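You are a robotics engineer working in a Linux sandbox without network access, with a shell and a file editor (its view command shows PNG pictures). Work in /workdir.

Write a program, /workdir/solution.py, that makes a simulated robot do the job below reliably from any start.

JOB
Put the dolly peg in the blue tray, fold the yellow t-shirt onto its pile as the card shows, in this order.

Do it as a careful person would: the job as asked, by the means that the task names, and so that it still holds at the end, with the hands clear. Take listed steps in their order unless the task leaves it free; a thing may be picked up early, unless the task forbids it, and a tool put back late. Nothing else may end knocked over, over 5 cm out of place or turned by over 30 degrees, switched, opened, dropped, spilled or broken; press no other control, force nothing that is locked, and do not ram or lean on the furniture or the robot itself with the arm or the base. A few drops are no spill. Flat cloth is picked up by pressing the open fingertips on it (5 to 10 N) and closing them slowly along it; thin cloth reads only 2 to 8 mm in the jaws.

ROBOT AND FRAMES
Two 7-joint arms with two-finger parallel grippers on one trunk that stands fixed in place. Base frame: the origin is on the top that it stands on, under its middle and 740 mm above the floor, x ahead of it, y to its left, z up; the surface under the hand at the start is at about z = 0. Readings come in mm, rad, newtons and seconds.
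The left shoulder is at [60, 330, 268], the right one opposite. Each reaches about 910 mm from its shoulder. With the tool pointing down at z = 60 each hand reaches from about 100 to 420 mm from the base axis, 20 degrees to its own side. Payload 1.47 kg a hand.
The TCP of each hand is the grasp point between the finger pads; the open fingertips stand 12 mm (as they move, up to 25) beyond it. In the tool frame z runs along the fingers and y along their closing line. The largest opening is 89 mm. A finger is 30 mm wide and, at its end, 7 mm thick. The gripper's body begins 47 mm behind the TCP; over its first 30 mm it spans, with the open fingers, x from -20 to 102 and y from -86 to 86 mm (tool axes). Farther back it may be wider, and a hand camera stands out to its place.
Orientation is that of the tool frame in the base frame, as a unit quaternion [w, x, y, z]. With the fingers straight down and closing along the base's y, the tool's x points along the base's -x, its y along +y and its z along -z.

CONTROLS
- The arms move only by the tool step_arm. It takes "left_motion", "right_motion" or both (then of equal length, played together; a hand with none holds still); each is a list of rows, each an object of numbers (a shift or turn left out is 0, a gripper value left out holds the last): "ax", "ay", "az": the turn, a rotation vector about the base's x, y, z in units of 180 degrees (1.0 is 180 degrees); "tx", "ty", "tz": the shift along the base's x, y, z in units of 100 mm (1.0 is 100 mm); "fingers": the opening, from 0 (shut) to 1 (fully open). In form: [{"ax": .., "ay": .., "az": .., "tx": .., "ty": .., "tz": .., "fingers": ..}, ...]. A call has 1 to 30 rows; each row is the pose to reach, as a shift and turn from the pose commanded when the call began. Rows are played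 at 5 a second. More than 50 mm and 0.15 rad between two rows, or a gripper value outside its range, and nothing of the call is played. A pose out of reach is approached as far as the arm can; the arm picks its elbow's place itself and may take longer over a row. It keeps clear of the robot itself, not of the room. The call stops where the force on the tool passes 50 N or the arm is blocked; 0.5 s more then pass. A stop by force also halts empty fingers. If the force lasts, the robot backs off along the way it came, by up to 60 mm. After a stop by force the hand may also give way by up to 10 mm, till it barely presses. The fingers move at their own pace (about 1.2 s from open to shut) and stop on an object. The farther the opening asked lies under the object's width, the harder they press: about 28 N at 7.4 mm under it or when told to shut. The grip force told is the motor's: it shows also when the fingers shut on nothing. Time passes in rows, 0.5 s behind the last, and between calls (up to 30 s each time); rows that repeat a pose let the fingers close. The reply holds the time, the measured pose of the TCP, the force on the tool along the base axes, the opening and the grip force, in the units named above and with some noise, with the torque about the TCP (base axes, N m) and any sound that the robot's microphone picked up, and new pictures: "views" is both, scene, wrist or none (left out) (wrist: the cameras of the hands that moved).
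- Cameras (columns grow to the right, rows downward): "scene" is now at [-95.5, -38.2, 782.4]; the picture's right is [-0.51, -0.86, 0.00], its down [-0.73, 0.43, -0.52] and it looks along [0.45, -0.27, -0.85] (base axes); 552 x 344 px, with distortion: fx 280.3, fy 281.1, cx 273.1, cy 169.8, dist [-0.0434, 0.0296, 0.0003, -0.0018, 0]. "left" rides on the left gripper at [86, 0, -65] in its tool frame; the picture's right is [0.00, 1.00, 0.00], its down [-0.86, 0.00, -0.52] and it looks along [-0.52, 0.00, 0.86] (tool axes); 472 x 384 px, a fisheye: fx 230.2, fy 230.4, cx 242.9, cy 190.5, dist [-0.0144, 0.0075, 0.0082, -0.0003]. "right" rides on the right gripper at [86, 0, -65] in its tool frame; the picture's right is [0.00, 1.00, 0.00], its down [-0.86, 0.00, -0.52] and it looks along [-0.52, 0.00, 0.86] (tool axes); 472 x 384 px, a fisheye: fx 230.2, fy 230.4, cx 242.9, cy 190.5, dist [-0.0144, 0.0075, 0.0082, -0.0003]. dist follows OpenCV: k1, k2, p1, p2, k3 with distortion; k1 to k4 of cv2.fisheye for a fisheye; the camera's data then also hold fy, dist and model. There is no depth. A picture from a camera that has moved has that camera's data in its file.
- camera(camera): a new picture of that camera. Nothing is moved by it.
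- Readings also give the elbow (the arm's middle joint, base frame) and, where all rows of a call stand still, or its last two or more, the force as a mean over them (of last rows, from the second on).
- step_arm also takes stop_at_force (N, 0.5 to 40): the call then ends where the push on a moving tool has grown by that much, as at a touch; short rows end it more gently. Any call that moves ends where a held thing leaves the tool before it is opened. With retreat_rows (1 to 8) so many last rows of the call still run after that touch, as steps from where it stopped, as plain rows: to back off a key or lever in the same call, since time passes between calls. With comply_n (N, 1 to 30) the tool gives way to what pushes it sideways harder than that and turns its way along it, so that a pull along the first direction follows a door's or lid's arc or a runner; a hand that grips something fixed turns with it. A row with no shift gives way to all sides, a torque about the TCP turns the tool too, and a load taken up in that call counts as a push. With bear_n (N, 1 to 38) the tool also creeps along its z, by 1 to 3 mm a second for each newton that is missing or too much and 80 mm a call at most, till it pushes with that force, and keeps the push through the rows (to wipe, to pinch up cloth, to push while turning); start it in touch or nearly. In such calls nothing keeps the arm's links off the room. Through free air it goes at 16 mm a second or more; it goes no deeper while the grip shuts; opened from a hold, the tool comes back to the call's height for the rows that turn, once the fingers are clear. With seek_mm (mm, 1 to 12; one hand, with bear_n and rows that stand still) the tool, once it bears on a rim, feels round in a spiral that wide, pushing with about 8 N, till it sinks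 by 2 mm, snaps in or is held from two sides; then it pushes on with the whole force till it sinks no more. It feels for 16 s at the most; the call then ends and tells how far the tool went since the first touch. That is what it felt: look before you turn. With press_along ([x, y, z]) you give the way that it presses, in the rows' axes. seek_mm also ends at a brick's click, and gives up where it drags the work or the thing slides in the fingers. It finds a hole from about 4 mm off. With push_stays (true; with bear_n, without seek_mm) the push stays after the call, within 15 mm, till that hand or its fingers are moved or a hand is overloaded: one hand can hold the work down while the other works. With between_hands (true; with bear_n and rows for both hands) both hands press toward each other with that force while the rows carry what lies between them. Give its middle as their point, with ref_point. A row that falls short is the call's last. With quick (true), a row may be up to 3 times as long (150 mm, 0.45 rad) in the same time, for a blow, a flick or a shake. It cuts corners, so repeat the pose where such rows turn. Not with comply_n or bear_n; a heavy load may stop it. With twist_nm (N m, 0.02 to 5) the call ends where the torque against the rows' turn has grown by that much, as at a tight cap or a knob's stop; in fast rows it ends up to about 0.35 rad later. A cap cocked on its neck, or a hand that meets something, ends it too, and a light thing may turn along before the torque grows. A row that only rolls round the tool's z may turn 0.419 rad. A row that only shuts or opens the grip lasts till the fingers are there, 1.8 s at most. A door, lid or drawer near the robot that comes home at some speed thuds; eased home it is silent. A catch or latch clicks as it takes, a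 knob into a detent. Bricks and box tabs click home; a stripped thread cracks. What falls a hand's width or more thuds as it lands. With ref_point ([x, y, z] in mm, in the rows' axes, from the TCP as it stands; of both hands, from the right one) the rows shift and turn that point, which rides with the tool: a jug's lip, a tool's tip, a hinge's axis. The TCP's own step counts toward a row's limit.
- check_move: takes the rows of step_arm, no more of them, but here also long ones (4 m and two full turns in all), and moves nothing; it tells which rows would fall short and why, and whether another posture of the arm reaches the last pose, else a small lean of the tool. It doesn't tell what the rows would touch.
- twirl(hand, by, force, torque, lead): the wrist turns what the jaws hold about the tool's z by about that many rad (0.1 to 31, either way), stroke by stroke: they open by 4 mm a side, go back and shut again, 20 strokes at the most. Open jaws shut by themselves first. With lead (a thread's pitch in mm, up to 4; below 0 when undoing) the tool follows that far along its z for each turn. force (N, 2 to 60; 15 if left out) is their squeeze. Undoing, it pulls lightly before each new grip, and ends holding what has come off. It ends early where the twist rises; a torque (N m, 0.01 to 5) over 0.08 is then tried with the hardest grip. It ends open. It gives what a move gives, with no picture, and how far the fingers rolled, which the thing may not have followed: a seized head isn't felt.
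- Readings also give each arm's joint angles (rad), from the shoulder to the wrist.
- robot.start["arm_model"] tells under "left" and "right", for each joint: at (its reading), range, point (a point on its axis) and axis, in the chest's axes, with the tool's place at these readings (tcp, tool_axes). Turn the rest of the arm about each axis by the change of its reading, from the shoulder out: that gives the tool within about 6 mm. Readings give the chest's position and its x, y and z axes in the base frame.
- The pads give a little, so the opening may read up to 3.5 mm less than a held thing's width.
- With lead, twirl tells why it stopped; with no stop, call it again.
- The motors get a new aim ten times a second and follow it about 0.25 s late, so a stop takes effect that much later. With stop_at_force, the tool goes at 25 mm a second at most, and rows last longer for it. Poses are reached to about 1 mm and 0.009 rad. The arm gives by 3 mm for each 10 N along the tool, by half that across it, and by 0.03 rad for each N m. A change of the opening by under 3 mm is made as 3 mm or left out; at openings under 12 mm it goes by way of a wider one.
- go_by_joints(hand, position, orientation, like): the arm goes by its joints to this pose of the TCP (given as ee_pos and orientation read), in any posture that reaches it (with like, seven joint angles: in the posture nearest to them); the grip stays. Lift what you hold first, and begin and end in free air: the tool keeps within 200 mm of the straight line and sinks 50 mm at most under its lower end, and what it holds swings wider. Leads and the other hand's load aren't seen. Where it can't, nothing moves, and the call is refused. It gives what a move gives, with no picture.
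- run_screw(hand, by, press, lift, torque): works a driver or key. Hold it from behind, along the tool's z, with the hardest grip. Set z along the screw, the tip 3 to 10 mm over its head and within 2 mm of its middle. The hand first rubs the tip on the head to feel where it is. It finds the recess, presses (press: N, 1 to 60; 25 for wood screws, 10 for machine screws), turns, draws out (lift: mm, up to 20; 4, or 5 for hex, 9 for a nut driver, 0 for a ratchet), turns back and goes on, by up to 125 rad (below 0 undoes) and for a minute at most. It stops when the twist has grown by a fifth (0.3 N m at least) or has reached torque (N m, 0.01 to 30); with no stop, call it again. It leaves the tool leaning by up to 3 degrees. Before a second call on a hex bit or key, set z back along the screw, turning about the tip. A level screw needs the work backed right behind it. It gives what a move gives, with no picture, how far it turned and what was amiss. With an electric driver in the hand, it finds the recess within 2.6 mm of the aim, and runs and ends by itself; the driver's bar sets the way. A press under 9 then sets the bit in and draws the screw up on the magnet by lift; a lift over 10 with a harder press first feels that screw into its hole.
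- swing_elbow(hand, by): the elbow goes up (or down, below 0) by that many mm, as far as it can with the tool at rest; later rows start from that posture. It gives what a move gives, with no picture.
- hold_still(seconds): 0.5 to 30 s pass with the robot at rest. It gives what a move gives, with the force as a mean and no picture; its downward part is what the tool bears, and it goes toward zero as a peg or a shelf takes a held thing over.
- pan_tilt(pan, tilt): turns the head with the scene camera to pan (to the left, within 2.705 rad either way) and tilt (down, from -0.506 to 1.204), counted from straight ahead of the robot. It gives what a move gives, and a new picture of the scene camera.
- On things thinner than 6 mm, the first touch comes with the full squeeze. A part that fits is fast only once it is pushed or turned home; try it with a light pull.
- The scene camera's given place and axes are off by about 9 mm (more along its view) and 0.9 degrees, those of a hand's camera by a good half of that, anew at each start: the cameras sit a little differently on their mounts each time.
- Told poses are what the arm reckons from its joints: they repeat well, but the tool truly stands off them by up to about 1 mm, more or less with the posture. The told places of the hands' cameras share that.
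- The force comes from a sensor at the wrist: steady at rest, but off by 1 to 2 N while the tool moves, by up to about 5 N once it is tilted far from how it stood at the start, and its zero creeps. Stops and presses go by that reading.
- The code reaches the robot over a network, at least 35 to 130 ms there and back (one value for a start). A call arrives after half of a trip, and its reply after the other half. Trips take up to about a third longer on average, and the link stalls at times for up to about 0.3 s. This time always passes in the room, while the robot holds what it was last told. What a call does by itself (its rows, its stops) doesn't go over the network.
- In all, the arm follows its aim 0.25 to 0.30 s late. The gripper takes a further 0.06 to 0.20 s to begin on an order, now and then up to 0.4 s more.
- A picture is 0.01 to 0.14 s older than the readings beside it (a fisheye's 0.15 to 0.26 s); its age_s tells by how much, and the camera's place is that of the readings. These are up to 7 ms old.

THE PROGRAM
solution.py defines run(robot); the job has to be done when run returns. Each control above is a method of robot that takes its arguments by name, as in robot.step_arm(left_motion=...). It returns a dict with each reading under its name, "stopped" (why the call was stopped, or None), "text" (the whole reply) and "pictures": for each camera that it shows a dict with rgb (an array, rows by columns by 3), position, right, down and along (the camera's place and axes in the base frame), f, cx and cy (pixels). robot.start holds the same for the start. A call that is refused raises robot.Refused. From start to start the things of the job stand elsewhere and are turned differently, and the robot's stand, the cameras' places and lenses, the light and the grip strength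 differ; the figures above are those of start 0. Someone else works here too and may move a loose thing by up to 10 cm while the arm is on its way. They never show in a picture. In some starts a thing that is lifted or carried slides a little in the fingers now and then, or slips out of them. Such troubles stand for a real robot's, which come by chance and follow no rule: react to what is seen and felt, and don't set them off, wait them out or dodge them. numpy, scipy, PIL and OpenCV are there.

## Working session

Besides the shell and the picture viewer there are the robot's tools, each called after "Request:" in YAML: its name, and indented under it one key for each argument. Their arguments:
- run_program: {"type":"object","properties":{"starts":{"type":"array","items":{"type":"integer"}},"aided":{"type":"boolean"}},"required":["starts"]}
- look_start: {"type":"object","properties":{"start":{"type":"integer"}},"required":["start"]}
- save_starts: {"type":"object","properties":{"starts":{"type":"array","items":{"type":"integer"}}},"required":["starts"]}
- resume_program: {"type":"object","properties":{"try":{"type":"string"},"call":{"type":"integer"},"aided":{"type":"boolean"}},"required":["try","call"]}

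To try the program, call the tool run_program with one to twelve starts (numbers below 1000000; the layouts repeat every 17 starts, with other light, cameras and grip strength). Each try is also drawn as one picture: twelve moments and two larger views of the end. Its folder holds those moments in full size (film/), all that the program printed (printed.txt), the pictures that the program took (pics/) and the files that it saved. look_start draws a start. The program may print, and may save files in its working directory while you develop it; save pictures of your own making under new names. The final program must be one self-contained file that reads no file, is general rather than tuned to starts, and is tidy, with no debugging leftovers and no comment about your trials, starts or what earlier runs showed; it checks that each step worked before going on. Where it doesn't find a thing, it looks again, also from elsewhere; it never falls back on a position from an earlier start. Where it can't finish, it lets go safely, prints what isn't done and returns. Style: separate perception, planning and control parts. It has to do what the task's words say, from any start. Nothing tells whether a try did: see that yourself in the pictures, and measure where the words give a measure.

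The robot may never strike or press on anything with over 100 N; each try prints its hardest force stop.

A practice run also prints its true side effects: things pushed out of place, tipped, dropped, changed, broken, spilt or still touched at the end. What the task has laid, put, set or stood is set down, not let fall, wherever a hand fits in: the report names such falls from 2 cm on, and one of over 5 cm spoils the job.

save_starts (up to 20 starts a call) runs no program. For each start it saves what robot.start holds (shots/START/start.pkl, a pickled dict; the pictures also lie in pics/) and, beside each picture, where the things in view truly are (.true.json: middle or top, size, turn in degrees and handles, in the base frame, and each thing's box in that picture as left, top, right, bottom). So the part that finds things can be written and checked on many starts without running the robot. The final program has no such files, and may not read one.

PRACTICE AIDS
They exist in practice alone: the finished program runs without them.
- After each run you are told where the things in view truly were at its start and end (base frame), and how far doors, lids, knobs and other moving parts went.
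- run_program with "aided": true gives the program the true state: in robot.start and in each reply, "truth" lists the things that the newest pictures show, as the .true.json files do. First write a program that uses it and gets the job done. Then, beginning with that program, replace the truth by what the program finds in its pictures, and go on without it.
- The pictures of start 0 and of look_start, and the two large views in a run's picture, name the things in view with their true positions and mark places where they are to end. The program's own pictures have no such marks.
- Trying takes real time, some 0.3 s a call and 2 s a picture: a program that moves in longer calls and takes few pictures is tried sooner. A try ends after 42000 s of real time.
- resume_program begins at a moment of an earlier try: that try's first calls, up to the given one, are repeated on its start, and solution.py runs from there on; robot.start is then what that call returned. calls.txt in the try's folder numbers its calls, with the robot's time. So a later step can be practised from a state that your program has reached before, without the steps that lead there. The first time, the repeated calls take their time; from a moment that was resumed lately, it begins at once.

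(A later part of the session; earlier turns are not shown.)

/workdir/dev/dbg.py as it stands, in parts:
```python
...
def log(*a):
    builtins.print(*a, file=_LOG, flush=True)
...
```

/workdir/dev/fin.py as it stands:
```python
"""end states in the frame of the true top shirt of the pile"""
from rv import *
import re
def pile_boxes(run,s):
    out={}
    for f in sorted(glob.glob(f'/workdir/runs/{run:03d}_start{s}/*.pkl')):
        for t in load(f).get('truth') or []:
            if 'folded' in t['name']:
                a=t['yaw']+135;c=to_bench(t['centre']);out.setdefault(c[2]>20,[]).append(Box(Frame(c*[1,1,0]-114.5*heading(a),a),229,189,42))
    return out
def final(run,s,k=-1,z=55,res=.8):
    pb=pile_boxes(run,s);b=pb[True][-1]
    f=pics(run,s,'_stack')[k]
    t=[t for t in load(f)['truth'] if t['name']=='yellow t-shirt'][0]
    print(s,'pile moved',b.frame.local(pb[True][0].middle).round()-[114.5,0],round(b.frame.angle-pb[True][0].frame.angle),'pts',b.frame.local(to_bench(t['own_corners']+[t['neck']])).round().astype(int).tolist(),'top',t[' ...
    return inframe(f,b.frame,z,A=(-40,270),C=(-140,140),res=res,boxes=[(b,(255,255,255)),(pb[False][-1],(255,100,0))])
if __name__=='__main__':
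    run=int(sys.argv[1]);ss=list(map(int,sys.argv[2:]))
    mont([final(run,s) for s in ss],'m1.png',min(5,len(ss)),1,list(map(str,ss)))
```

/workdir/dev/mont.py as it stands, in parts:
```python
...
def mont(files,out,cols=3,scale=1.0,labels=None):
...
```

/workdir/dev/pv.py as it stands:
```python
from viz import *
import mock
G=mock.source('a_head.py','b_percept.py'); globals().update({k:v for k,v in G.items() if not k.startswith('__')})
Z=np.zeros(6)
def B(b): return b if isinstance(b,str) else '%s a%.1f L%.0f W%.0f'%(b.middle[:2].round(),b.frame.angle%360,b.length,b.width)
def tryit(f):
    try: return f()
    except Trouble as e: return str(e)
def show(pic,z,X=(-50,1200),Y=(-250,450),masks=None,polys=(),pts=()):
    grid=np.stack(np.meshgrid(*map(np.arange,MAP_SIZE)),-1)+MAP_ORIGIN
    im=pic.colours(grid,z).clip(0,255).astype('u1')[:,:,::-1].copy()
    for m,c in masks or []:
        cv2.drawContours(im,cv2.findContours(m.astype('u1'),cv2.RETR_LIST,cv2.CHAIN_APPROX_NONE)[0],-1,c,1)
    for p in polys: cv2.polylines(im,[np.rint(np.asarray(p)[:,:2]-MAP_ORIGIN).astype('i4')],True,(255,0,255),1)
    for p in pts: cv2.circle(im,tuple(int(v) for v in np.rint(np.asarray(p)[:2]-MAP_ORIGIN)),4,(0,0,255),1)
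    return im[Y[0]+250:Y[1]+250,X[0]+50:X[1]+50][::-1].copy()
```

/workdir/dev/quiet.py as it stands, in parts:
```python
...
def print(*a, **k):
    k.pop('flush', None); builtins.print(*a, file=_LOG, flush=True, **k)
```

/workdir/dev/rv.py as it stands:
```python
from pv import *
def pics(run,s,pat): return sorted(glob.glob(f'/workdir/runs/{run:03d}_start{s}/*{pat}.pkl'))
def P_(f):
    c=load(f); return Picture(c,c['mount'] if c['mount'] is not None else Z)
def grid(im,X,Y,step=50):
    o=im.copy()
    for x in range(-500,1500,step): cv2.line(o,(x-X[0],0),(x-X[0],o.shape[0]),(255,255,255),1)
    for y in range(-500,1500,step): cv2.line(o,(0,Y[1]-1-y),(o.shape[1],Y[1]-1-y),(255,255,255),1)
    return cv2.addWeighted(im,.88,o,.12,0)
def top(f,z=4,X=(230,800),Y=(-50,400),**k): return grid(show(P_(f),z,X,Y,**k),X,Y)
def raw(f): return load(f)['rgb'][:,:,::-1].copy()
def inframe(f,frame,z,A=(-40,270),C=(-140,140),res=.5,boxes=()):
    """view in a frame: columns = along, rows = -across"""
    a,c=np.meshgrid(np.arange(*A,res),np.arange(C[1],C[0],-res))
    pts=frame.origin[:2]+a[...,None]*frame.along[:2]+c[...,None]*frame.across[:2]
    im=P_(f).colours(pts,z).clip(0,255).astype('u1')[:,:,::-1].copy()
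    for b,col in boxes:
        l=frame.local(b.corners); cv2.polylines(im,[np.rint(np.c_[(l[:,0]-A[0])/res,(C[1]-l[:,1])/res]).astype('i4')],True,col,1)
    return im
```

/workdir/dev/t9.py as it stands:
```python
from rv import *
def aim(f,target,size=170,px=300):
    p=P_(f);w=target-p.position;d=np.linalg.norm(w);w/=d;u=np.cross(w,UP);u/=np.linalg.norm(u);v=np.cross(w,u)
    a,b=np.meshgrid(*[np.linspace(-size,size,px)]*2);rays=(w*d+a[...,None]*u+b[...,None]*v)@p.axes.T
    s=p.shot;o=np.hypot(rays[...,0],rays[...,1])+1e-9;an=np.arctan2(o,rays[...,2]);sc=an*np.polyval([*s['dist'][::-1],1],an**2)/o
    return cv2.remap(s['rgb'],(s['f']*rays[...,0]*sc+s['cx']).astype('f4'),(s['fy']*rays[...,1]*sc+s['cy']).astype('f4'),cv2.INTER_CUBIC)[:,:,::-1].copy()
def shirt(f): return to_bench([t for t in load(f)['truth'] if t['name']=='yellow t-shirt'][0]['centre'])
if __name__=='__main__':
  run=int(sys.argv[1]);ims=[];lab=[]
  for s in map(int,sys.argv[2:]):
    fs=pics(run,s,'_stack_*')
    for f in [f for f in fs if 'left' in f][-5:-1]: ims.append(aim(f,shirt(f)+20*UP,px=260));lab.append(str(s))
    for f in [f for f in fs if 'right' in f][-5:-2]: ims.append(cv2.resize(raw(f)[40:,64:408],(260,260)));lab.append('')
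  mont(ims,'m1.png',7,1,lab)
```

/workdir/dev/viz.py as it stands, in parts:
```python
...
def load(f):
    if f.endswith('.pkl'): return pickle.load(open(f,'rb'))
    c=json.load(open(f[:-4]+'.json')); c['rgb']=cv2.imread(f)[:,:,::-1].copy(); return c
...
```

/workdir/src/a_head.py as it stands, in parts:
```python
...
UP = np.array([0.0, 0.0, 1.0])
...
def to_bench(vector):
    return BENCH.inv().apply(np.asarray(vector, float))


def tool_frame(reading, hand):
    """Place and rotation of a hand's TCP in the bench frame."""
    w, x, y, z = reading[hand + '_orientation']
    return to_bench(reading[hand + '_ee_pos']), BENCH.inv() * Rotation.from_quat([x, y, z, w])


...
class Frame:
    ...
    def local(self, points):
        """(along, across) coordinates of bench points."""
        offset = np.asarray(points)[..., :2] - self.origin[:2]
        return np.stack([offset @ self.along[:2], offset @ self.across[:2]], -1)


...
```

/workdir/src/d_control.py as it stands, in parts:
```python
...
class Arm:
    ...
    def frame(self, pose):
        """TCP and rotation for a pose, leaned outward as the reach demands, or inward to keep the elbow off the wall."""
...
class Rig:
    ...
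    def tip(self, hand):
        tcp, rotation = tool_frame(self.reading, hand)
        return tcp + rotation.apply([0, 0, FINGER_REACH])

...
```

View /workdir/dev/m1.png

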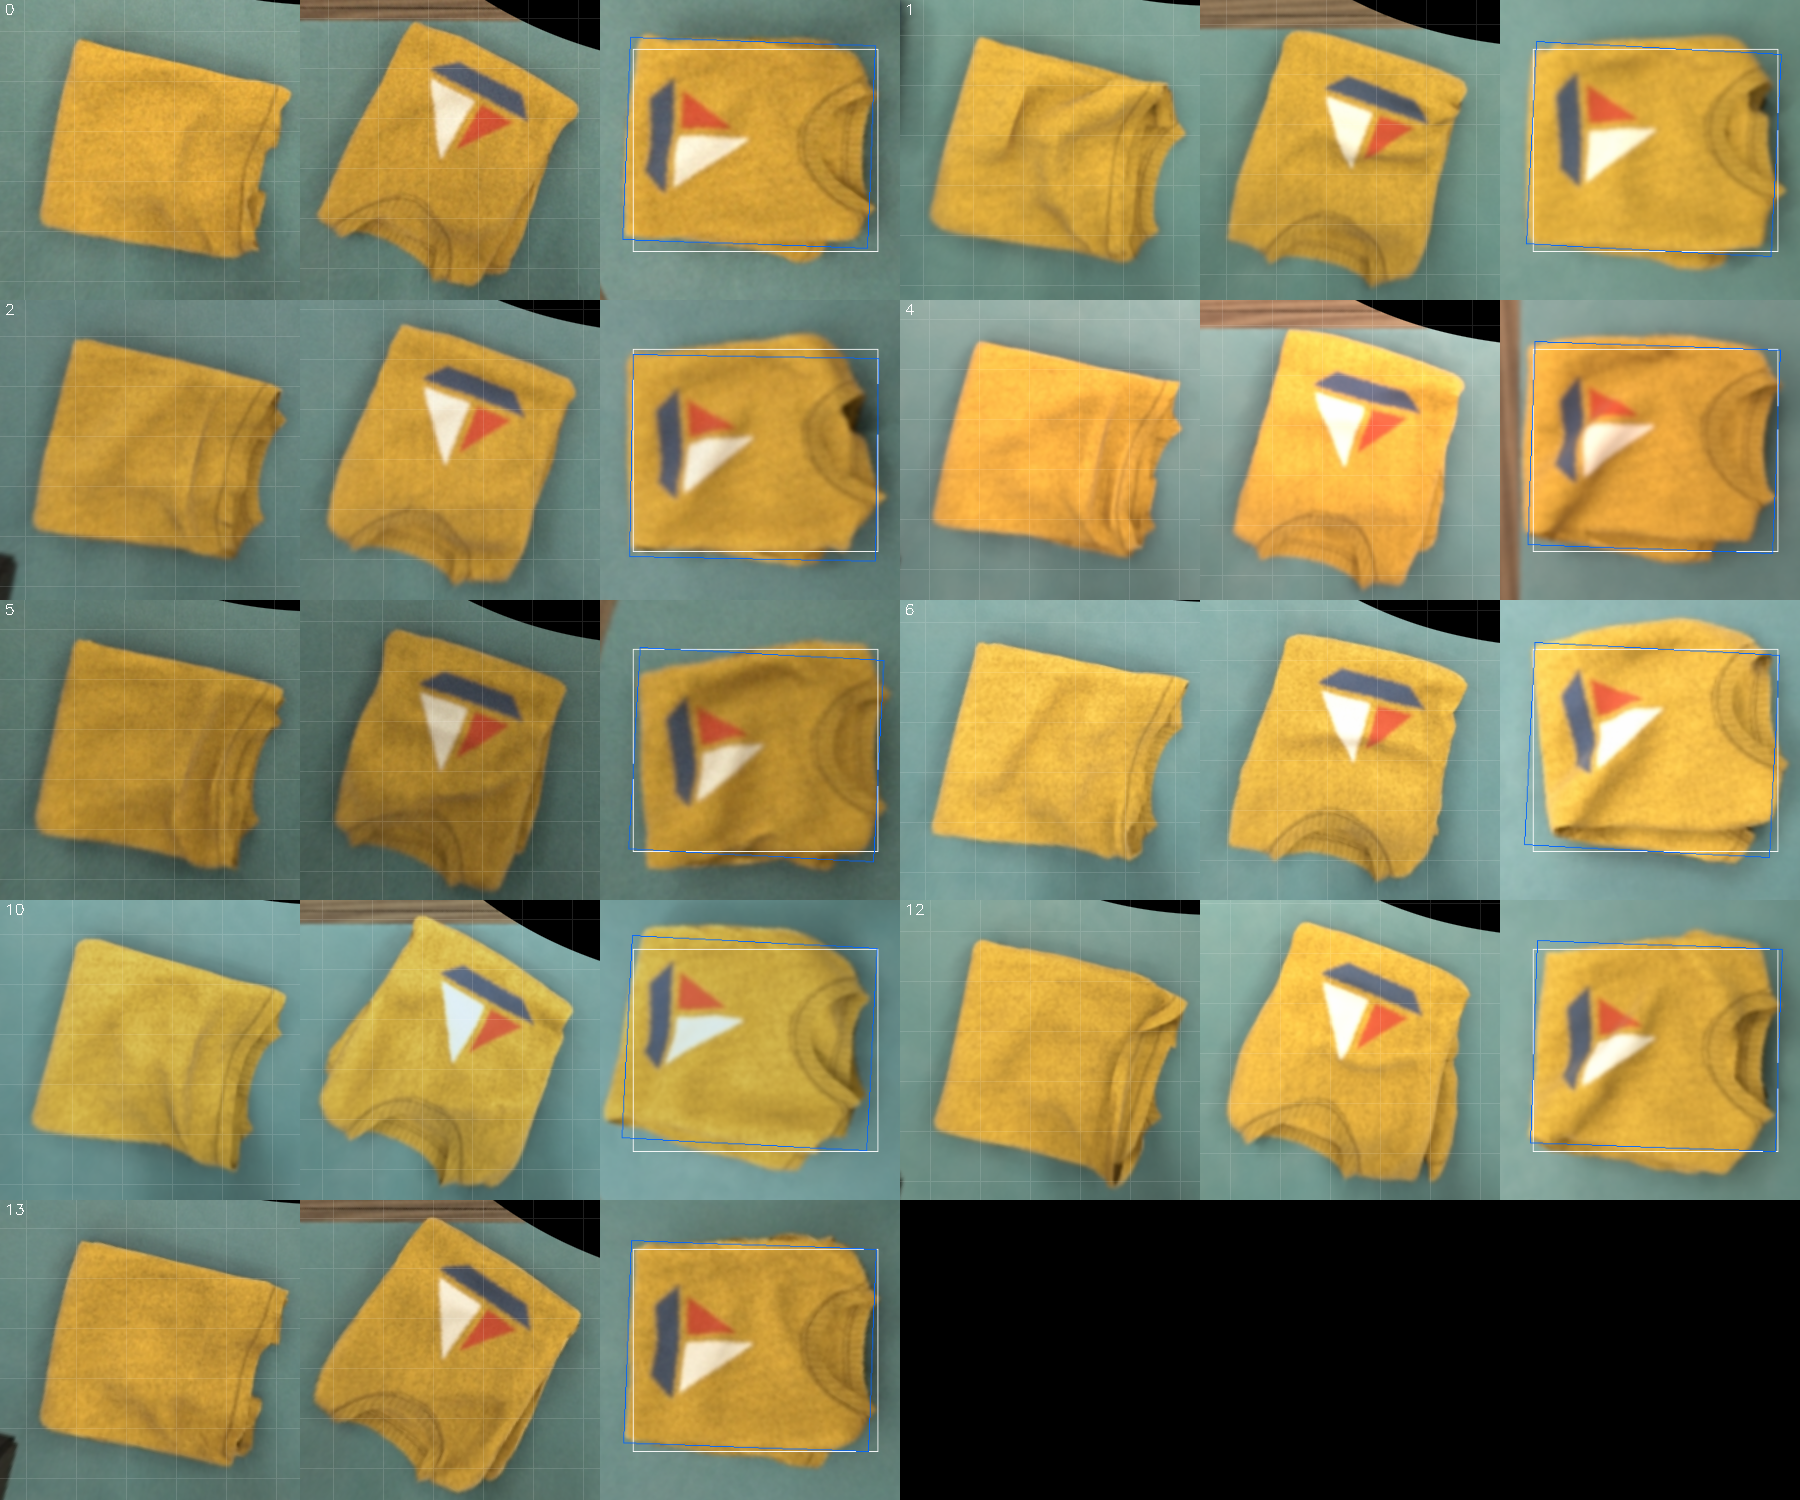

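```bash
cd /workdir/dev; cat > t9b.py <<'E'
from rv import *
from t9 import aim, shirt
run=int(sys.argv[1]);ims=[];lab=[]
for s in map(int,sys.argv[2:]):
    fs=pics(run,s,'_stack_*')
    for f in [f for f in fs if 'left' in f][-5:-1]: ims.append(aim(f,shirt(f)+20*UP,px=250));lab.append(str(s))
    for f in [f for f in fs if 'right' in f][-5:-1]: ims.append(cv2.resize(raw(f)[:344,64:408],(250,250)));lab.append('')
mont(ims,'m1.png',8,1,lab)
E
python3 t9b.py 20 0 4 6 12 10; grep -h "find_packet\|find_printed\|== " ../runs/020_start{0,4,6,10}/log.txt | sed -n '/== flip/,/== calib/p' | cut -c1-150; python3 - <<'E'
import re,glob
for s in (0,13):
    last=(0,0);o=[]
    for l in open(f'/workdir/runs/020_start{s}/log.txt'):
        if l.startswith('=='): o.append('\n'+l.split()[1])
        m=re.match(r'\s+(\w+) #(\d+) t=([\d.]+) real=(\d+)',l)
        if m:
            t,r=float(m[3]),float(m[4])
            if r-last[1]>25:o.append('%s%.1f:%d'%(m[1][0],t-last[0],r-last[1]))
            last=(t,r)
    print(*o)
E
```

```text
== flip Box(F(386,157 a-14.2) mid [494. 130.] L221 W190 top14)
    find_packet -> Box(F(382,150 a-11.4) mid [491. 128.] L221 W185 top14) sides [-93.  91.]
== stack Box(F(614,299 a243.5) mid [565. 200.] L221 W185 top14)
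    find_printed -> Box(F(945,232 a-118.0) mid [894. 135.] L219 W189 top35) [922.8 204.7   0. ]
    find_printed -> Box(F(946,236 a-116.2) mid [897. 136.] L222 W180 top35) [921.  204.4   0. ]
    find_printed -> Box(F(944,232 a-116.4) mid [896. 133.] L220 W180 top35) [920.2 205.2   0. ]
    find_printed -> Box(F(945,231 a-116.6) mid [896. 133.] L219 W181 top35) [920.1 205.2   0. ]
    find_packet -> Box(F(619,311 a244.9) mid [572. 209.] L226 W193 top14) sides [-98.  97.]
    find_printed -> Box(F(958,232 a-121.8) mid [897. 133.] L232 W199 top58) [929.7 192.6   0. ]
== calibrate
== flip Box(F(387,149 a-13.3) mid [494. 124.] L220 W190 top14)
    find_packet -> Box(F(373,139 a-10.8) mid [482. 118.] L222 W184 top14) sides [-90.  91.]
== stack Box(F(603,304 a250.0) mid [565. 200.] L222 W184 top14)
    find_printed -> Box(F(922,312 a-90.3) mid [921. 204.] L215 W187 top35) [914.8 275.8   0. ]
    find_printed -> Box(F(923,319 a-88.7) mid [926. 208.] L222 W178 top35) [916.3 277.6   0. ]
    find_printed -> Box(F(925,311 a-89.1) mid [926. 202.] L217 W178 top35) [915.4 277.    0. ]
    find_printed -> Box(F(925,312 a-89.2) mid [926. 202.] L219 W180 top32) [915.6 277.5   0. ]
    find_packet -> Box(F(605,327 a257.0) mid [578. 213.] L234 W192 top14) sides [-96.  97.]
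    find_printed -> Box(F(939,325 a-94.7) mid [929. 206.] L237 W203 top55) [938.6 263.3   0. ]
== calibrate
== flip Box(F(385,151 a-13.7) mid [493. 125.] L222 W191 top14)
    find_packet -> Box(F(379,136 a-8.8) mid [489. 119.] L222 W192 top14) sides [-92.  94.]
== stack Box(F(603,244 a250.0) mid [565. 140.] L222 W192 top14)
    find_printed -> Box(F(909,205 a-62.0) mid [964. 104.] L231 W183 top35) [929.2 154.7   0. ]
    find_printed -> Box(F(915,198 a-61.9) mid [968.  99.] L225 W179 top35) [927.3 154.4   0. ]
    find_printed -> Box(F(919,190 a-61.7) mid [970.  94.] L218 W179 top35) [927.1 153.9   0. ]
    find_printed -> Box(F(918,191 a-61.7) mid [971.  94.] L221 W181 top31) [926.9 154.5   0. ]
    find_packet -> Box(F(603,260 a254.8) mid [573. 151.] L227 W196 top14) sides [-101.   99.]
    find_printed -> Box(F(935,199 a-66.0) mid [982.  92.] L233 W211 top54) [964.4 150.6   0. ]
== calibrate
== flip Box(F(388,164 a-15.2) mid [494. 135.] L220 W192 top14)
    find_packet -> Box(F(383,154 a-13.9) mid [489. 128.] L218 W192 top14) sides [-88.  95.]
== stack Box(F(619,294 a240.0) mid [565. 200.] L218 W192 top14)
    find_printed -> Box(F(1025,209 a-123.0) mid [966. 119.] L216 W195 top35) [1001.5  183.5    0. ]
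    find_printed -> Box(F(1031,214 a-121.4) mid [973. 119.] L222 W179 top35) [1003.1  184.6    0. ]
    find_printed -> Box(F(1029,209 a-121.6) mid [972. 116.] L217 W179 top35) [1001.6  184.2    0. ]
    find_printed -> Box(F(1030,209 a-121.7) mid [972. 116.] L219 W180 top33) [1001.9  184.7    0. ]
    find_packet -> Box(F(625,316 a244.3) mid [576. 213.] L230 W202 top14) sides [-104.  104.]
    find_printed -> Box(F(1059,204 a-134.5) mid [977. 121.] L233 W210 top56) [1028.6  165.7    0. ]

calibrate 
stow_peg 
turn_over b1.2:30 b1.4:40 b5.6:223 s0.9:30 s2.1:51 s2.1:40 s1.8:44 s2.2:76 s2.1:80 s2.5:56 
fold_side b1.4:92 b1.1:52 b1.2:67 b5.6:444 s1.4:87 s0.8:62 s1.2:86 s1.2:84 b1.4:95 b1.0:70 b1.3:78 b5.6:373 s0.8:56 s2.2:159 s1.8:175 s2.6:164 
fold_hem s1.7:80 b1.5:129 b0.8:39 b1.4:46 b1.3:54 b1.5:63 b1.4:176 s1.8:179 s1.6:426 s1.8:386 s1.8:158 s2.6:111 
flip s1.4:40 b1.6:96 b1.2:137 b1.7:266 b1.4:181 s1.0:66 s2.1:117 s2.0:131 s1.9:107 s3.0:290 s1.8:194 s3.4:163 
stack b1.6:69 b0.8:36 b0.9:38 b1.4:136 b1.4:78 b1.4:78 b1.3:81 s1.3:66 s3.0:111 s2.0:65 s1.6:66 s2.2:107 s2.7:91

calibrate 
stow_peg 
turn_over b1.3:31 b1.4:40 b5.7:219 s1.4:45 s2.9:60 s2.0:46 s1.9:47 s2.2:77 s2.1:79 s3.2:58 
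fold_side s2.6:89 b1.4:81 b1.5:98 b1.0:101 b5.7:455 s1.4:115 s2.8:189 s1.9:122 s3.2:87 
fold_hem s1.3:31 b2.0:161 b0.9:65 b1.4:141 b1.2:139 b1.4:164 b1.9:240 s1.1:74 s1.1:45 s2.2:97 s1.1:102 b1.4:187 b1.3:102 b1.2:210 b1.5:267 s1.4:234 s1.5:187 s2.6:126 s1.7:101 s3.2:117 
flip s1.4:70 b1.8:275 b1.3:156 b1.3:90 b1.4:109 s1.0:88 s2.9:164 s1.9:169 s2.0:167 s2.9:255 s2.4:155 s3.5:101 
stack s1.2:38 b1.7:110 b1.0:48 b1.4:74 b1.4:70 b1.4:67 b1.4:66 s2.0:72 s2.4:84 s2.2:85 s1.7:75 s2.2:98 s3.5:68
```

View /workdir/dev/m1.png

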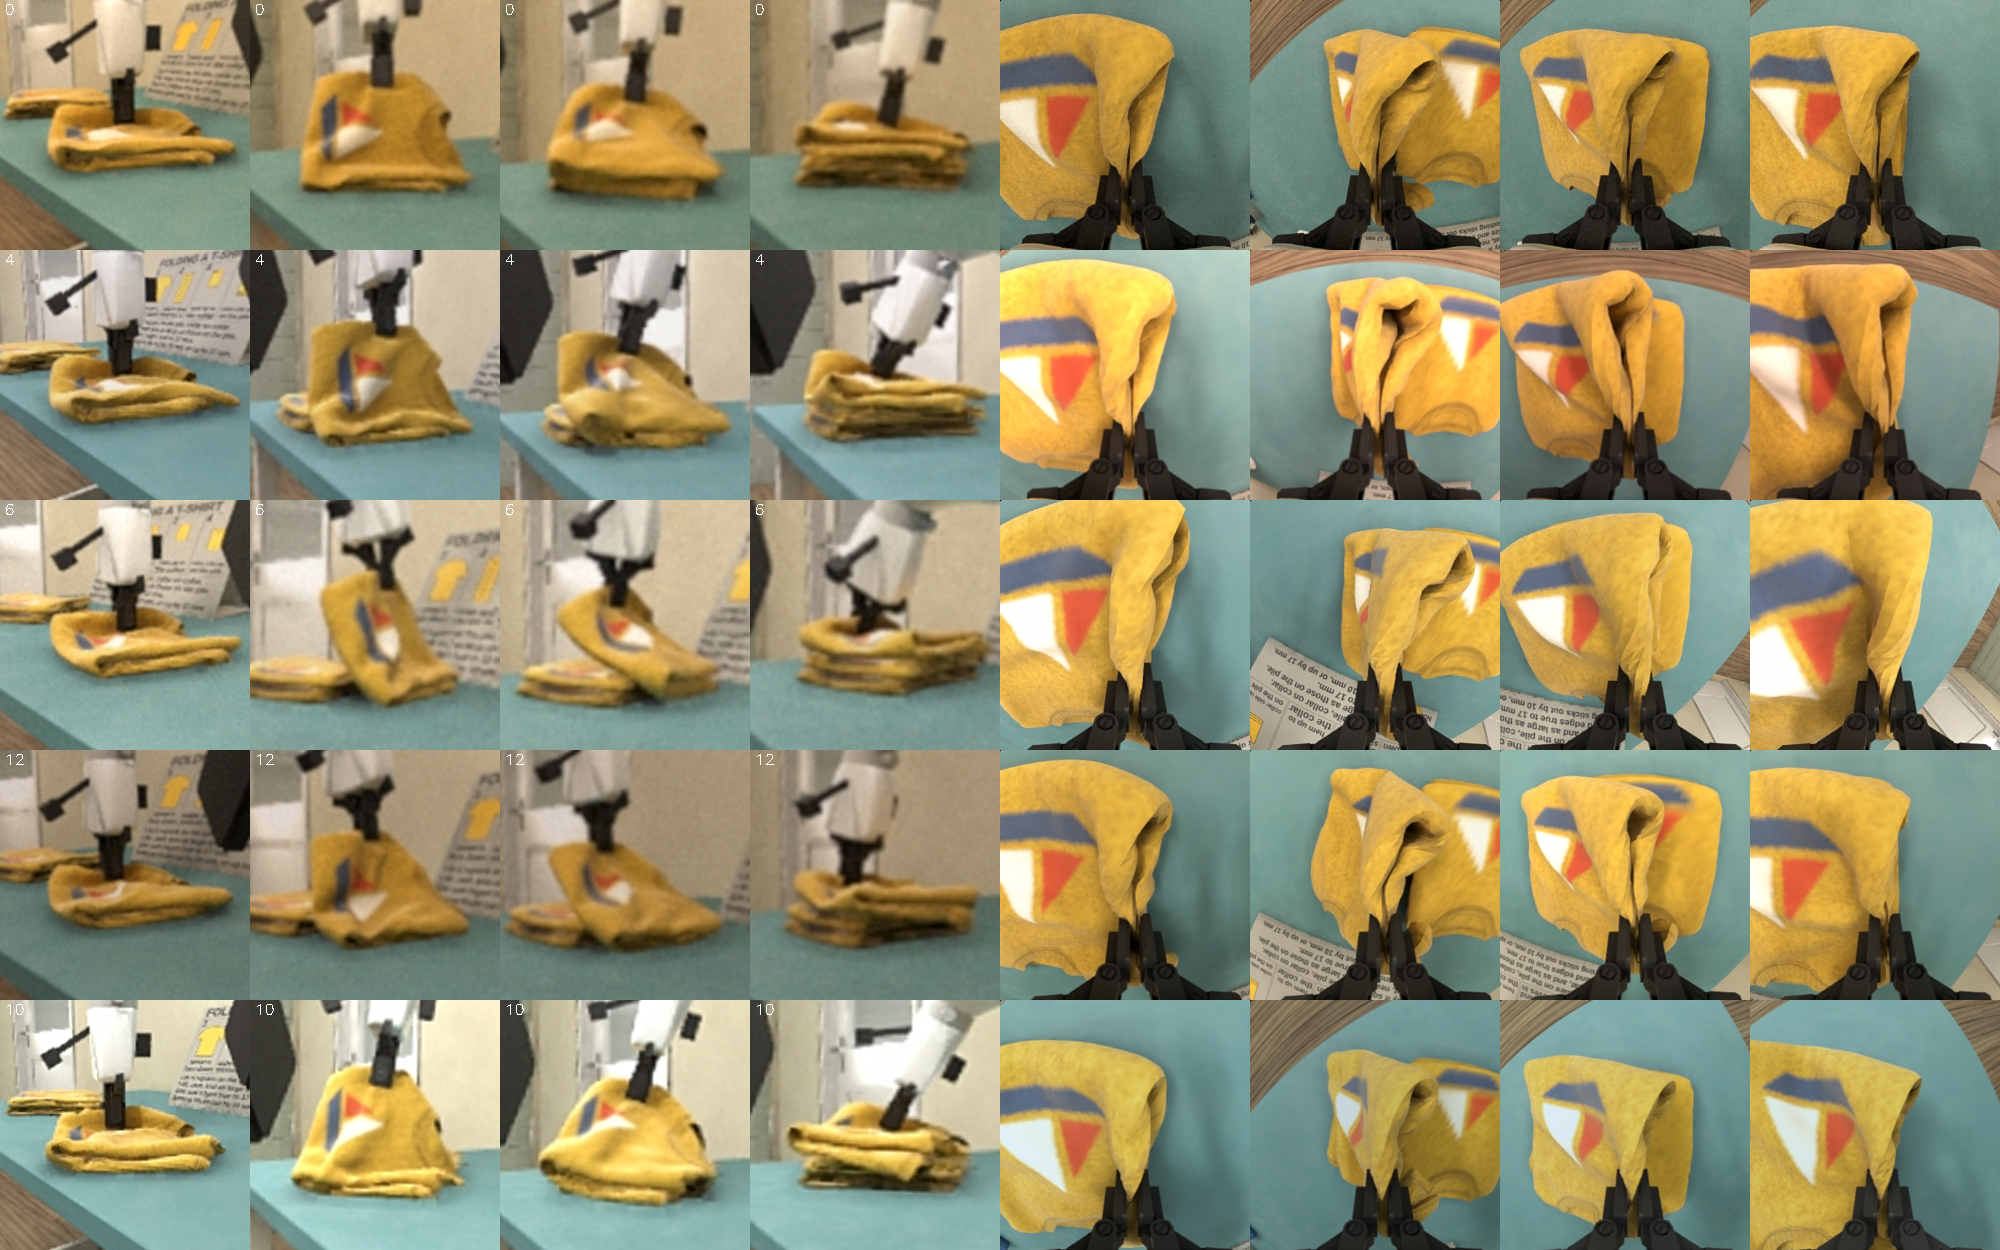

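```bash
cd /workdir/dev; cat > t11.py <<'E'
from rv import *
import fin
run=int(sys.argv[1]);ims=[];lab=[]
for s in map(int,sys.argv[2:]):
    b=fin.pile_boxes(run,s)[True][0]
    fs=pics(run,s,'_stack_right')
    print(s,'pile',round(b.frame.angle%360))
    for f in fs[-3:]:
        c=load(f);t=[t for t in c['truth'] if t['name']=='yellow t-shirt'][0]
        tcp,rot=tool_frame(c['reading'],'right');tip=tcp+rot.apply([0,0,24]);z=rot.apply([0,0,1])
        print('    tip',b.frame.local(tip).round(),round(tip[2]),'lean al/ac',np.degrees([z@b.frame.along,z@b.frame.across]).round(),'pts',b.frame.local(to_bench(t['own_corners']+[t['neck']])).round().astype(int).tolist(),'mid',b.frame.local(to_bench(t['centre'])).round(),t['top_z'])
    ims+=[inframe(f,b.frame,62,A=(-40,270),C=(-140,140),res=1,boxes=[(b,(255,255,255))]) for f in fs[-2:]];lab+=[str(s),'']
mont(ims,'m1.png',6,1,lab)
E
python3 t11.py 20 0 1 2 4 5 6 10 12 13
```

```text
0 pile 243Traceback (most recent call last):
  File "/workdir/dev/t11.py", line 10, in <module>
    tcp,rot=tool_frame(c['reading'],'right');tip=tcp+rot.apply([0,0,24]);z=rot.apply([0,0,1])
            ~~~~~~~~~~^^^^^^^^^^^^^^^^^^^^^^
  File "a_head.py", line 54, in tool_frame
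KeyError: 'right_orientation'
```

```bash
cd /workdir; wc -l src/*.py; cat src/a_head.py; cat src/c_plan.py
```

```text
  124 src/a_head.py
  294 src/b_percept.py
  211 src/c_plan.py
  209 src/d_control.py
  183 src/e_job.py
 1021 total
"""Put the dolly peg in the blue tray, then fold the yellow t-shirt onto its pile.

All places are in the bench frame (mm): x runs along the bench from the tray toward the pile,
y toward the bench's free edge, z up from its top. Angles are in degrees about z.
"""
import math
from contextlib import suppress
from dataclasses import dataclass, replace

import cv2
import numpy as np
from scipy.interpolate import CubicHermiteSpline
from scipy.ndimage import gaussian_filter1d
from scipy.optimize import least_squares
from scipy.spatial import cKDTree
from scipy.spatial.transform import Rotation

BENCH = Rotation.from_euler('z', -45, degrees=True)   # turns bench axes into base axes
UP = np.array([0.0, 0.0, 1.0])
HANDS = ('left', 'right')


class Trouble(Exception):
    """A step could not be done."""


class NotSeen(Trouble):
    """A thing could not be made out in a picture."""


class Stopped(Trouble):
    """The robot ended a move early."""


def heading(angle):
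    return np.array([math.cos(math.radians(angle)), math.sin(math.radians(angle)), 0.0])


def bearing(vector):
    return math.degrees(math.atan2(vector[1], vector[0]))


def nearest_turn(angle, near, period=360):
    """The angle, plus whole periods, that is closest to `near`."""
    return near + (angle - near + period / 2) % period - period / 2


def to_bench(vector):
    return BENCH.inv().apply(np.asarray(vector, float))


def tool_frame(reading, hand):
    """Place and rotation of a hand's TCP in the bench frame."""
    w, x, y, z = reading[hand + '_orientation']
    return to_bench(reading[hand + '_ee_pos']), BENCH.inv() * Rotation.from_quat([x, y, z, w])


@dataclass(frozen=True)
class Frame:
    """Axes on the bench top: `along` at the given angle, `across` to the left of it."""
    origin: np.ndarray
    angle: float

    @property
    def along(self):
        return heading(self.angle)

    @property
    def across(self):
        return heading(self.angle + 90)

    def point(self, along, across=0.0, z=0.0):
        return self.origin * [1, 1, 0] + along * self.along + across * self.across + z * UP

    def local(self, points):
        """(along, across) coordinates of bench points."""
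        offset = np.asarray(points)[..., :2] - self.origin[:2]
        return np.stack([offset @ self.along[:2], offset @ self.across[:2]], -1)


@dataclass(frozen=True)
class Box:
    """A rectangular thing. Its frame stands in the middle of one short edge and points along it."""
    frame: Frame
    length: float
    width: float
    top: float = 0.0

    @property
    def middle(self):
        return self.frame.point(self.length / 2)

    @property
    def corners(self):
        return np.array([self.frame.point(along * self.length, across * self.width)
                         for along, across in ((0, -0.5), (1, -0.5), (1, 0.5), (0, 0.5))])

    def distance(self, points):
        """How far bench points lie outside the rectangle (below 0: inside)."""
        excess = np.abs(self.frame.local(points) - [self.length / 2, 0]) - [self.length / 2, self.width / 2]
        return np.linalg.norm(np.maximum(excess, 0), axis=-1) + np.minimum(excess.max(-1), 0)


@dataclass(frozen=True)
class Packet(Box):
    """The folded shirt. Its frame stands in the middle of the folded edge."""
    sides: tuple = ()    # the offsets of its right and left sides, halfway along


@dataclass(frozen=True)
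class Shirt:
    """The spread shirt. Its frame stands in the middle of the hem and points to the collar."""
    frame: Frame
    length: float
    width: float
    shoulder: float      # how far from the hem the shoulder lies, at the line where the side is folded


@dataclass(frozen=True)
class HalfFolded:
    """The shirt with one side folded in. Its frame stands at the hem end of that fold and runs along it."""
    frame: Frame
    hem_corner: np.ndarray
    sleeve_tip: np.ndarray


# ================================================================ planning

LEVEL = np.zeros(3)
FLIP_STATION = 565     # the farthest place along the bench where both hands can lay the packet
ROLL_MARGIN = 17       # the wrist can't roll its camera to within this angle of the arm's base


class P:
    ll, rl, parts, force, se, smax = 15, 0, (0.75, 0.52, 0.32, 0), 8, 1.0, 20
    aa, ag, ab, als, ars, ah = 20, 50, 1, 20, 0, 10
    ca, cg, cb, ch, ct, cs, ci, cl, cy, cw, cscoop = 13, 38, 0, 43, 22, 18, 17, 2, 11, 2, True
    bl, br, reach = 4, 23, 805
    sa, sg, so, sz, sl, ss, st, sw = 0.5, 42, 30, 20, 15, 36, 4.0, 36
    sp, sh, sc, sx = 10, 85, -35, 0
    cf, ce = 0.7, 0
    fg, fi, fz, fs, fw, fp, fscoop, fd, fb = 38, 24, 22, 34, 36, 15, False, 0, 0


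@dataclass(frozen=True)
class Pose:
    """A hand's pose. The hand's camera sits on the side opposite to `yaw`; the jaws close across it."""
    tip: np.ndarray             # the fingertips' lowest point
    yaw: float
    lean: np.ndarray = None     # where the fingers point off the vertical, as a vector in degrees
    gap: float = None           # opening of the jaws; None keeps it
    brink: np.ndarray = None    # for a pinch astride a thick edge: the way from the cloth to the bare bench

    def __post_init__(self):
        object.__setattr__(self, 'tip', np.array(self.tip, float))
        object.__setattr__(self, 'lean', LEVEL if self.lean is None else self.lean)

    def moved(self, shift, **changes):
        return replace(self, tip=self.tip + shift, **changes)


@dataclass
class Stroke:
    """One handling of the cloth. For each hand: where it pinches, the legs of its way, and how it lets go."""
    grips: dict
    legs: list
    release: dict
    thickness: dict = None      # the least opening that shows all layers to be held
    inward: np.ndarray = None   # which way a pinch is shifted to take more cloth


def view_of(place, yaw, height):
    """A pose from which the hand's camera sees a place in the clear part of its picture."""
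    return Pose(place * [1, 1, 0] + (55 - 0.35 * height) * heading(yaw) + height * UP, yaw)


def far_view_of(place, shoulder, aside=0.0):
    """A pose from which the hand's camera looks straight down on a far place."""
    outward = bearing(place - shoulder)
    return Pose(Frame(place, outward).point(-45, aside, 270), outward + 180, 28 * heading(outward))


def plan_workspace(tray):
    """Where the shirt is folded: the middle of its hem, clear of the tray and within reach of both hands."""
    frame = Frame(np.array([300.0, 176.0, 0.0]), -15)
    return Frame(frame.point(0) + [max(0.0, frame.local(tray.corners)[:, 0].max() + 46), 0, 0], frame.angle)


def edge_grip(edge, outward, gather, yaw, lean=None):
    """One finger just outside the cloth's edge, the other `gather` mm inside it."""
    gap = gather + 6
    return Pose(edge * [1, 1, 0] + outward * (6 - gap / 2) + UP, yaw, lean, gap)


def scoop(edge, outward, gather, yaw, lean=None):
    """An edge grip that takes all layers: the outer finger slides on the bench."""
    return edge_grip(edge, outward, gather, yaw, lean).moved(4 * UP, brink=outward)


def sweep_off(pose, forward, gap=16, length=45, lead=4):
    """Opens a little and slides on, so that the pinched edge drops flat behind the fingers."""
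    steps = ((0.25 * lead, 0), (0.5 * lead, 0), (lead, 0), (max(0.35 * length, lead + 4), 0), (0.7 * length, 0), (length, 2),
             (length + 3, 25), (0.5 * length, 80))
    return [pose.moved(forward * ahead + UP * up, gap=gap) for ahead, up in steps]


def plan_turn_over(shirt, goal, half):
    """Lifts the shirt by one fold line and lays it face down on `goal`, which also brings that side in."""
    frame = shirt.frame
    span = shirt.shoulder - 24 - P.aa
    grips = {'left': Pose(frame.point(P.aa, half + P.als, 3), frame.angle + 270, P.ab * frame.along, gap=P.ag),
             'right': Pose(frame.point(shirt.shoulder - 18, half + P.ars, 4), frame.angle + 360, 8 * frame.along, gap=30)}

    def both(left, angle, extra=0.0, tilt=0.0):
        right = left + span * heading(angle) - extra * heading(angle + 90)
        return Pose(left, angle + 270), Pose(right, angle + 360, tilt * heading(angle + 90))

    start, end = grips['left'].tip, goal.point(P.aa, 22 - half)
    peeled = start - 110 * frame.across - 35 * frame.along + 196 * UP
    hanging = end + 380 * goal.across + 335 * UP
    swung = (peeled + hanging) / 2 * [1, 1, 0] + 30 * goal.across + 340 * UP
    turn = [both(peeled, frame.angle + 10), both(swung, (frame.angle + 10 + goal.angle) / 2), both(hanging, goal.angle - 2)]
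    lay = [both(end + ahead * goal.across + height * UP, goal.angle, extra, tilt)
           for ahead, height, extra, tilt in ((280, 205, 0, 0), (110, 75, 8, 0), (30, 28, 14, 4), (0, P.ah, 16, 5))]
    legs = [dict(zip(HANDS, map(list, zip(*leg)))) for leg in (turn, lay)]
    left, right = lay[-1]
    release = {'left': sweep_off(left, 0 * UP, 30), 'right': sweep_off(right, -goal.across, 30, 15)}
    return Stroke(grips, legs, release, {'left': 2.9, 'right': 2.5}, frame.along)


def plan_side(shirt, width):
    """Folds the far side over, by its hem corner and its sleeve tip, to leave a strip of this width."""
    frame = shirt.frame
    grips, arcs = {}, {}
    for hand, edge, gather, slack, height, tilt in (('left', shirt.hem_corner + 15 * frame.along, 16, P.bl, 16, 20),
                                                    ('right', shirt.sleeve_tip - 5 * frame.along, 20, P.br, 22, 12)):
        grips[hand] = edge_grip(edge, frame.across, gather, frame.angle + 180)
        held = replace(grips[hand], gap=None)
        radius = frame.local(edge)[1] - width - slack
        arcs[hand] = [held.moved(-frame.across * radius * (1 - math.cos(part * math.pi))
                                 + UP * (0.75 * radius * math.sin(part * math.pi) + height * part),
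                                 lean=tilt * part * frame.across)
                      for part in (0.3, 0.5, 0.7, 0.86, 1.0)]
    release = {hand: sweep_off(arc[-1], -frame.across) for hand, arc in arcs.items()}
    return Stroke(grips, [arcs], release, dict.fromkeys(HANDS, 1.2), -frame.across)


def corner_pose(frame, half, shoulders, hand, ahead, height, forward=0.0):
    """A hand that holds an edge `half` off its middle, leaning clear of the other hand, with its camera on the outside."""
    if hand == 'left':
        tip = frame.point(ahead, half, height)
        return Pose(tip, min(frame.angle + 270, bearing(tip - shoulders[hand]) + 360 - ROLL_MARGIN), forward * frame.along - P.ll * frame.across)
    tip = frame.point(ahead, -half, height)
    return Pose(tip, max(frame.angle + 85, bearing(tip - shoulders[hand]) + ROLL_MARGIN), forward * frame.along)


def hem_pose(strip, *place, aside=0.0, spread=0.0):
    return corner_pose(strip.frame, strip.width / 2 - P.ci + spread, *place).moved(aside * strip.frame.across)


def plan_hem_lift(strip, shoulders):
    """Raises the hem by its corners and draws the strip back till its collar end is within reach of both hands."""
    grips = {hand: replace(hem_pose(strip, shoulders, hand, P.ca, 1, P.cb), gap=P.cg, brink=-strip.frame.along if P.cscoop and hand == 'left' else None) for hand in HANDS}
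    collar = strip.frame.point(strip.length, strip.width / 2)
    back = max(0.0, np.linalg.norm((collar - shoulders['left'])[:2]) - P.reach)
    leg = {hand: [hem_pose(strip, shoulders, hand, ahead, height, spread=P.cw) for ahead, height in ((35 - back / 2, 80), (64 - back, 100))]
           for hand in HANDS}
    return Stroke(grips, [leg], {}, dict.fromkeys(HANDS, 3.0), strip.frame.along)


def plan_hem_lay(strip, shoulders, collar, length):
    """Lays the raised hem toward the collar end, now at `collar`, to leave a packet of this length."""
    end = collar - (2 * length - strip.length + 31 + 0.75 * P.ch) + P.ce
    way = ((200, 58), (140, 44), (80, 22), (34, 6), (0, 0))
    leg = {hand: [hem_pose(strip, shoulders, hand, end - short, P.ch + P.cf * above, -P.ct * max(1 - short / 175, 0) * (hand == 'right'),
                           aside=P.cy * max(1 - short / 175, 0), spread=P.cw)
                  for short, above in way] for hand in HANDS}
    return Stroke({}, [leg], {hand: sweep_off(path[-1], strip.frame.along, P.cs, 36) for hand, path in leg.items()})


def plan_flip_goal(packet, pile):
    """Where the packet is laid collar side up: within reach of both hands, with one side toward the pile."""
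    last = nearest_turn(pile.frame.angle + 90, 0)
    first = float(np.clip(last, -30, -20))
    middle = pile.middle + (FLIP_STATION - pile.middle[0]) * np.array([1, math.tan(math.radians((first + last) / 2)), 0])
    middle[1] = np.clip(middle[1], 140, 200)
    return Box(Frame(middle - packet.length / 2 * heading(first + 270), first + 270), packet.length, packet.width, packet.top)


def plan_flip(packet, goal, shoulders):
    """Lifts the packet by the corners of its folded edge, turns it as it hangs and lays it down on its other face."""
    frame, last = packet.frame, Frame(goal.frame.origin, goal.frame.angle - 180)
    hanging = packet.length - P.fg / 2 + 4

    def both(way):
        return {hand: [corner_pose(axes, packet.width / 2 - P.fi, shoulders, hand, *place) for axes, *place in way] for hand in HANDS}

    gap = P.fg + 6
    grips = {hand: replace(path[0], gap=gap, brink=-frame.along if P.fscoop and hand == 'left' else None)
             for hand, path in both([(frame, gap / 2 - 6, 6, P.fb)]).items()}
    run_up = hanging + 85 + P.fd
    midway = Frame((frame.point(90) + last.point(-run_up)) / 2, (frame.angle + last.angle) / 2)
    lift = both([(frame, 45, 90), (frame, 75, 165), (frame, 90, hanging + 12)])
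    turn = both([(midway, 0, hanging + 15), (last, -run_up, hanging + 12)])
    lay = both([(last, -short, height, -P.fp * part) for short, height, part in
                ((run_up - 45, hanging - 35, 0), (160, 115, 0.3), (90, 62, 0.7), (45, P.fz + 10, 1), (20, P.fz, 1))])
    release = {hand: sweep_off(path[-1], last.along, P.fs, P.fw, 10) for hand, path in lay.items()}
    return Stroke(grips, [lift, turn, lay], release, dict.fromkeys(HANDS, 3.0), frame.along)


def plan_stack(packet, pile):
    """Takes the packet by the middle of one side, trails it along the bench and draws it steeply up onto the pile.

    It follows the hand like a trailer, so the way is planned for a point behind the hand.
    """
    first, last = (nearest_turn(box.frame.angle + 90, 0) for box in (packet, pile))
    station, behind = P.sa * packet.length, 60
    grip = scoop(packet.frame.point(station, packet.sides[1]), heading(first), P.sg, first + 270)
    near = Frame(pile.frame.point(station + (pile.length - packet.length) / 2 + P.sx, -packet.width / 2), last)
    hanging = packet.width - P.sg / 2 - 6

    def pose(tip, angle, lean=P.sp):
        return Pose(tip, angle + 270, -lean * heading(angle))

    ends = [grip.tip * [1, 1, 0] - behind * heading(first), near.point(-5 - behind)]
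    span = np.linalg.norm(ends[1] - ends[0])
    axle = CubicHermiteSpline([0, 1], ends, [span * heading(first), span * heading(last)])
    trail = []
    for part, height in ((0.1, 55), (0.3, P.sh), (0.5, P.sh + 8), (0.75, (P.sh + hanging + P.sc) / 2), (1, hanging + P.sc)):
        angle = bearing(axle(part, 1))
        trail.append(pose(axle(part) + behind * heading(angle) + height * UP, angle))
    climb = [pose(near.point(45, 0, pile.top + hanging - 32 + P.sc), last), pose(near.point(100, 0, pile.top + hanging - 66 + 0.7 * P.sc), last)]
    lay = [pose(near.point(138, 0, pile.top + 52), last, P.sl), pose(near.point(packet.width - P.so, 0, pile.top + P.sz), last, P.sl)]
    legs = [{'right': leg} for leg in (trail, climb, lay)]
    return Stroke({'right': grip}, legs, {'right': sweep_off(lay[-1], near.along, P.ss, P.sw, 12)}, {'right': P.st}, -heading(first))
```

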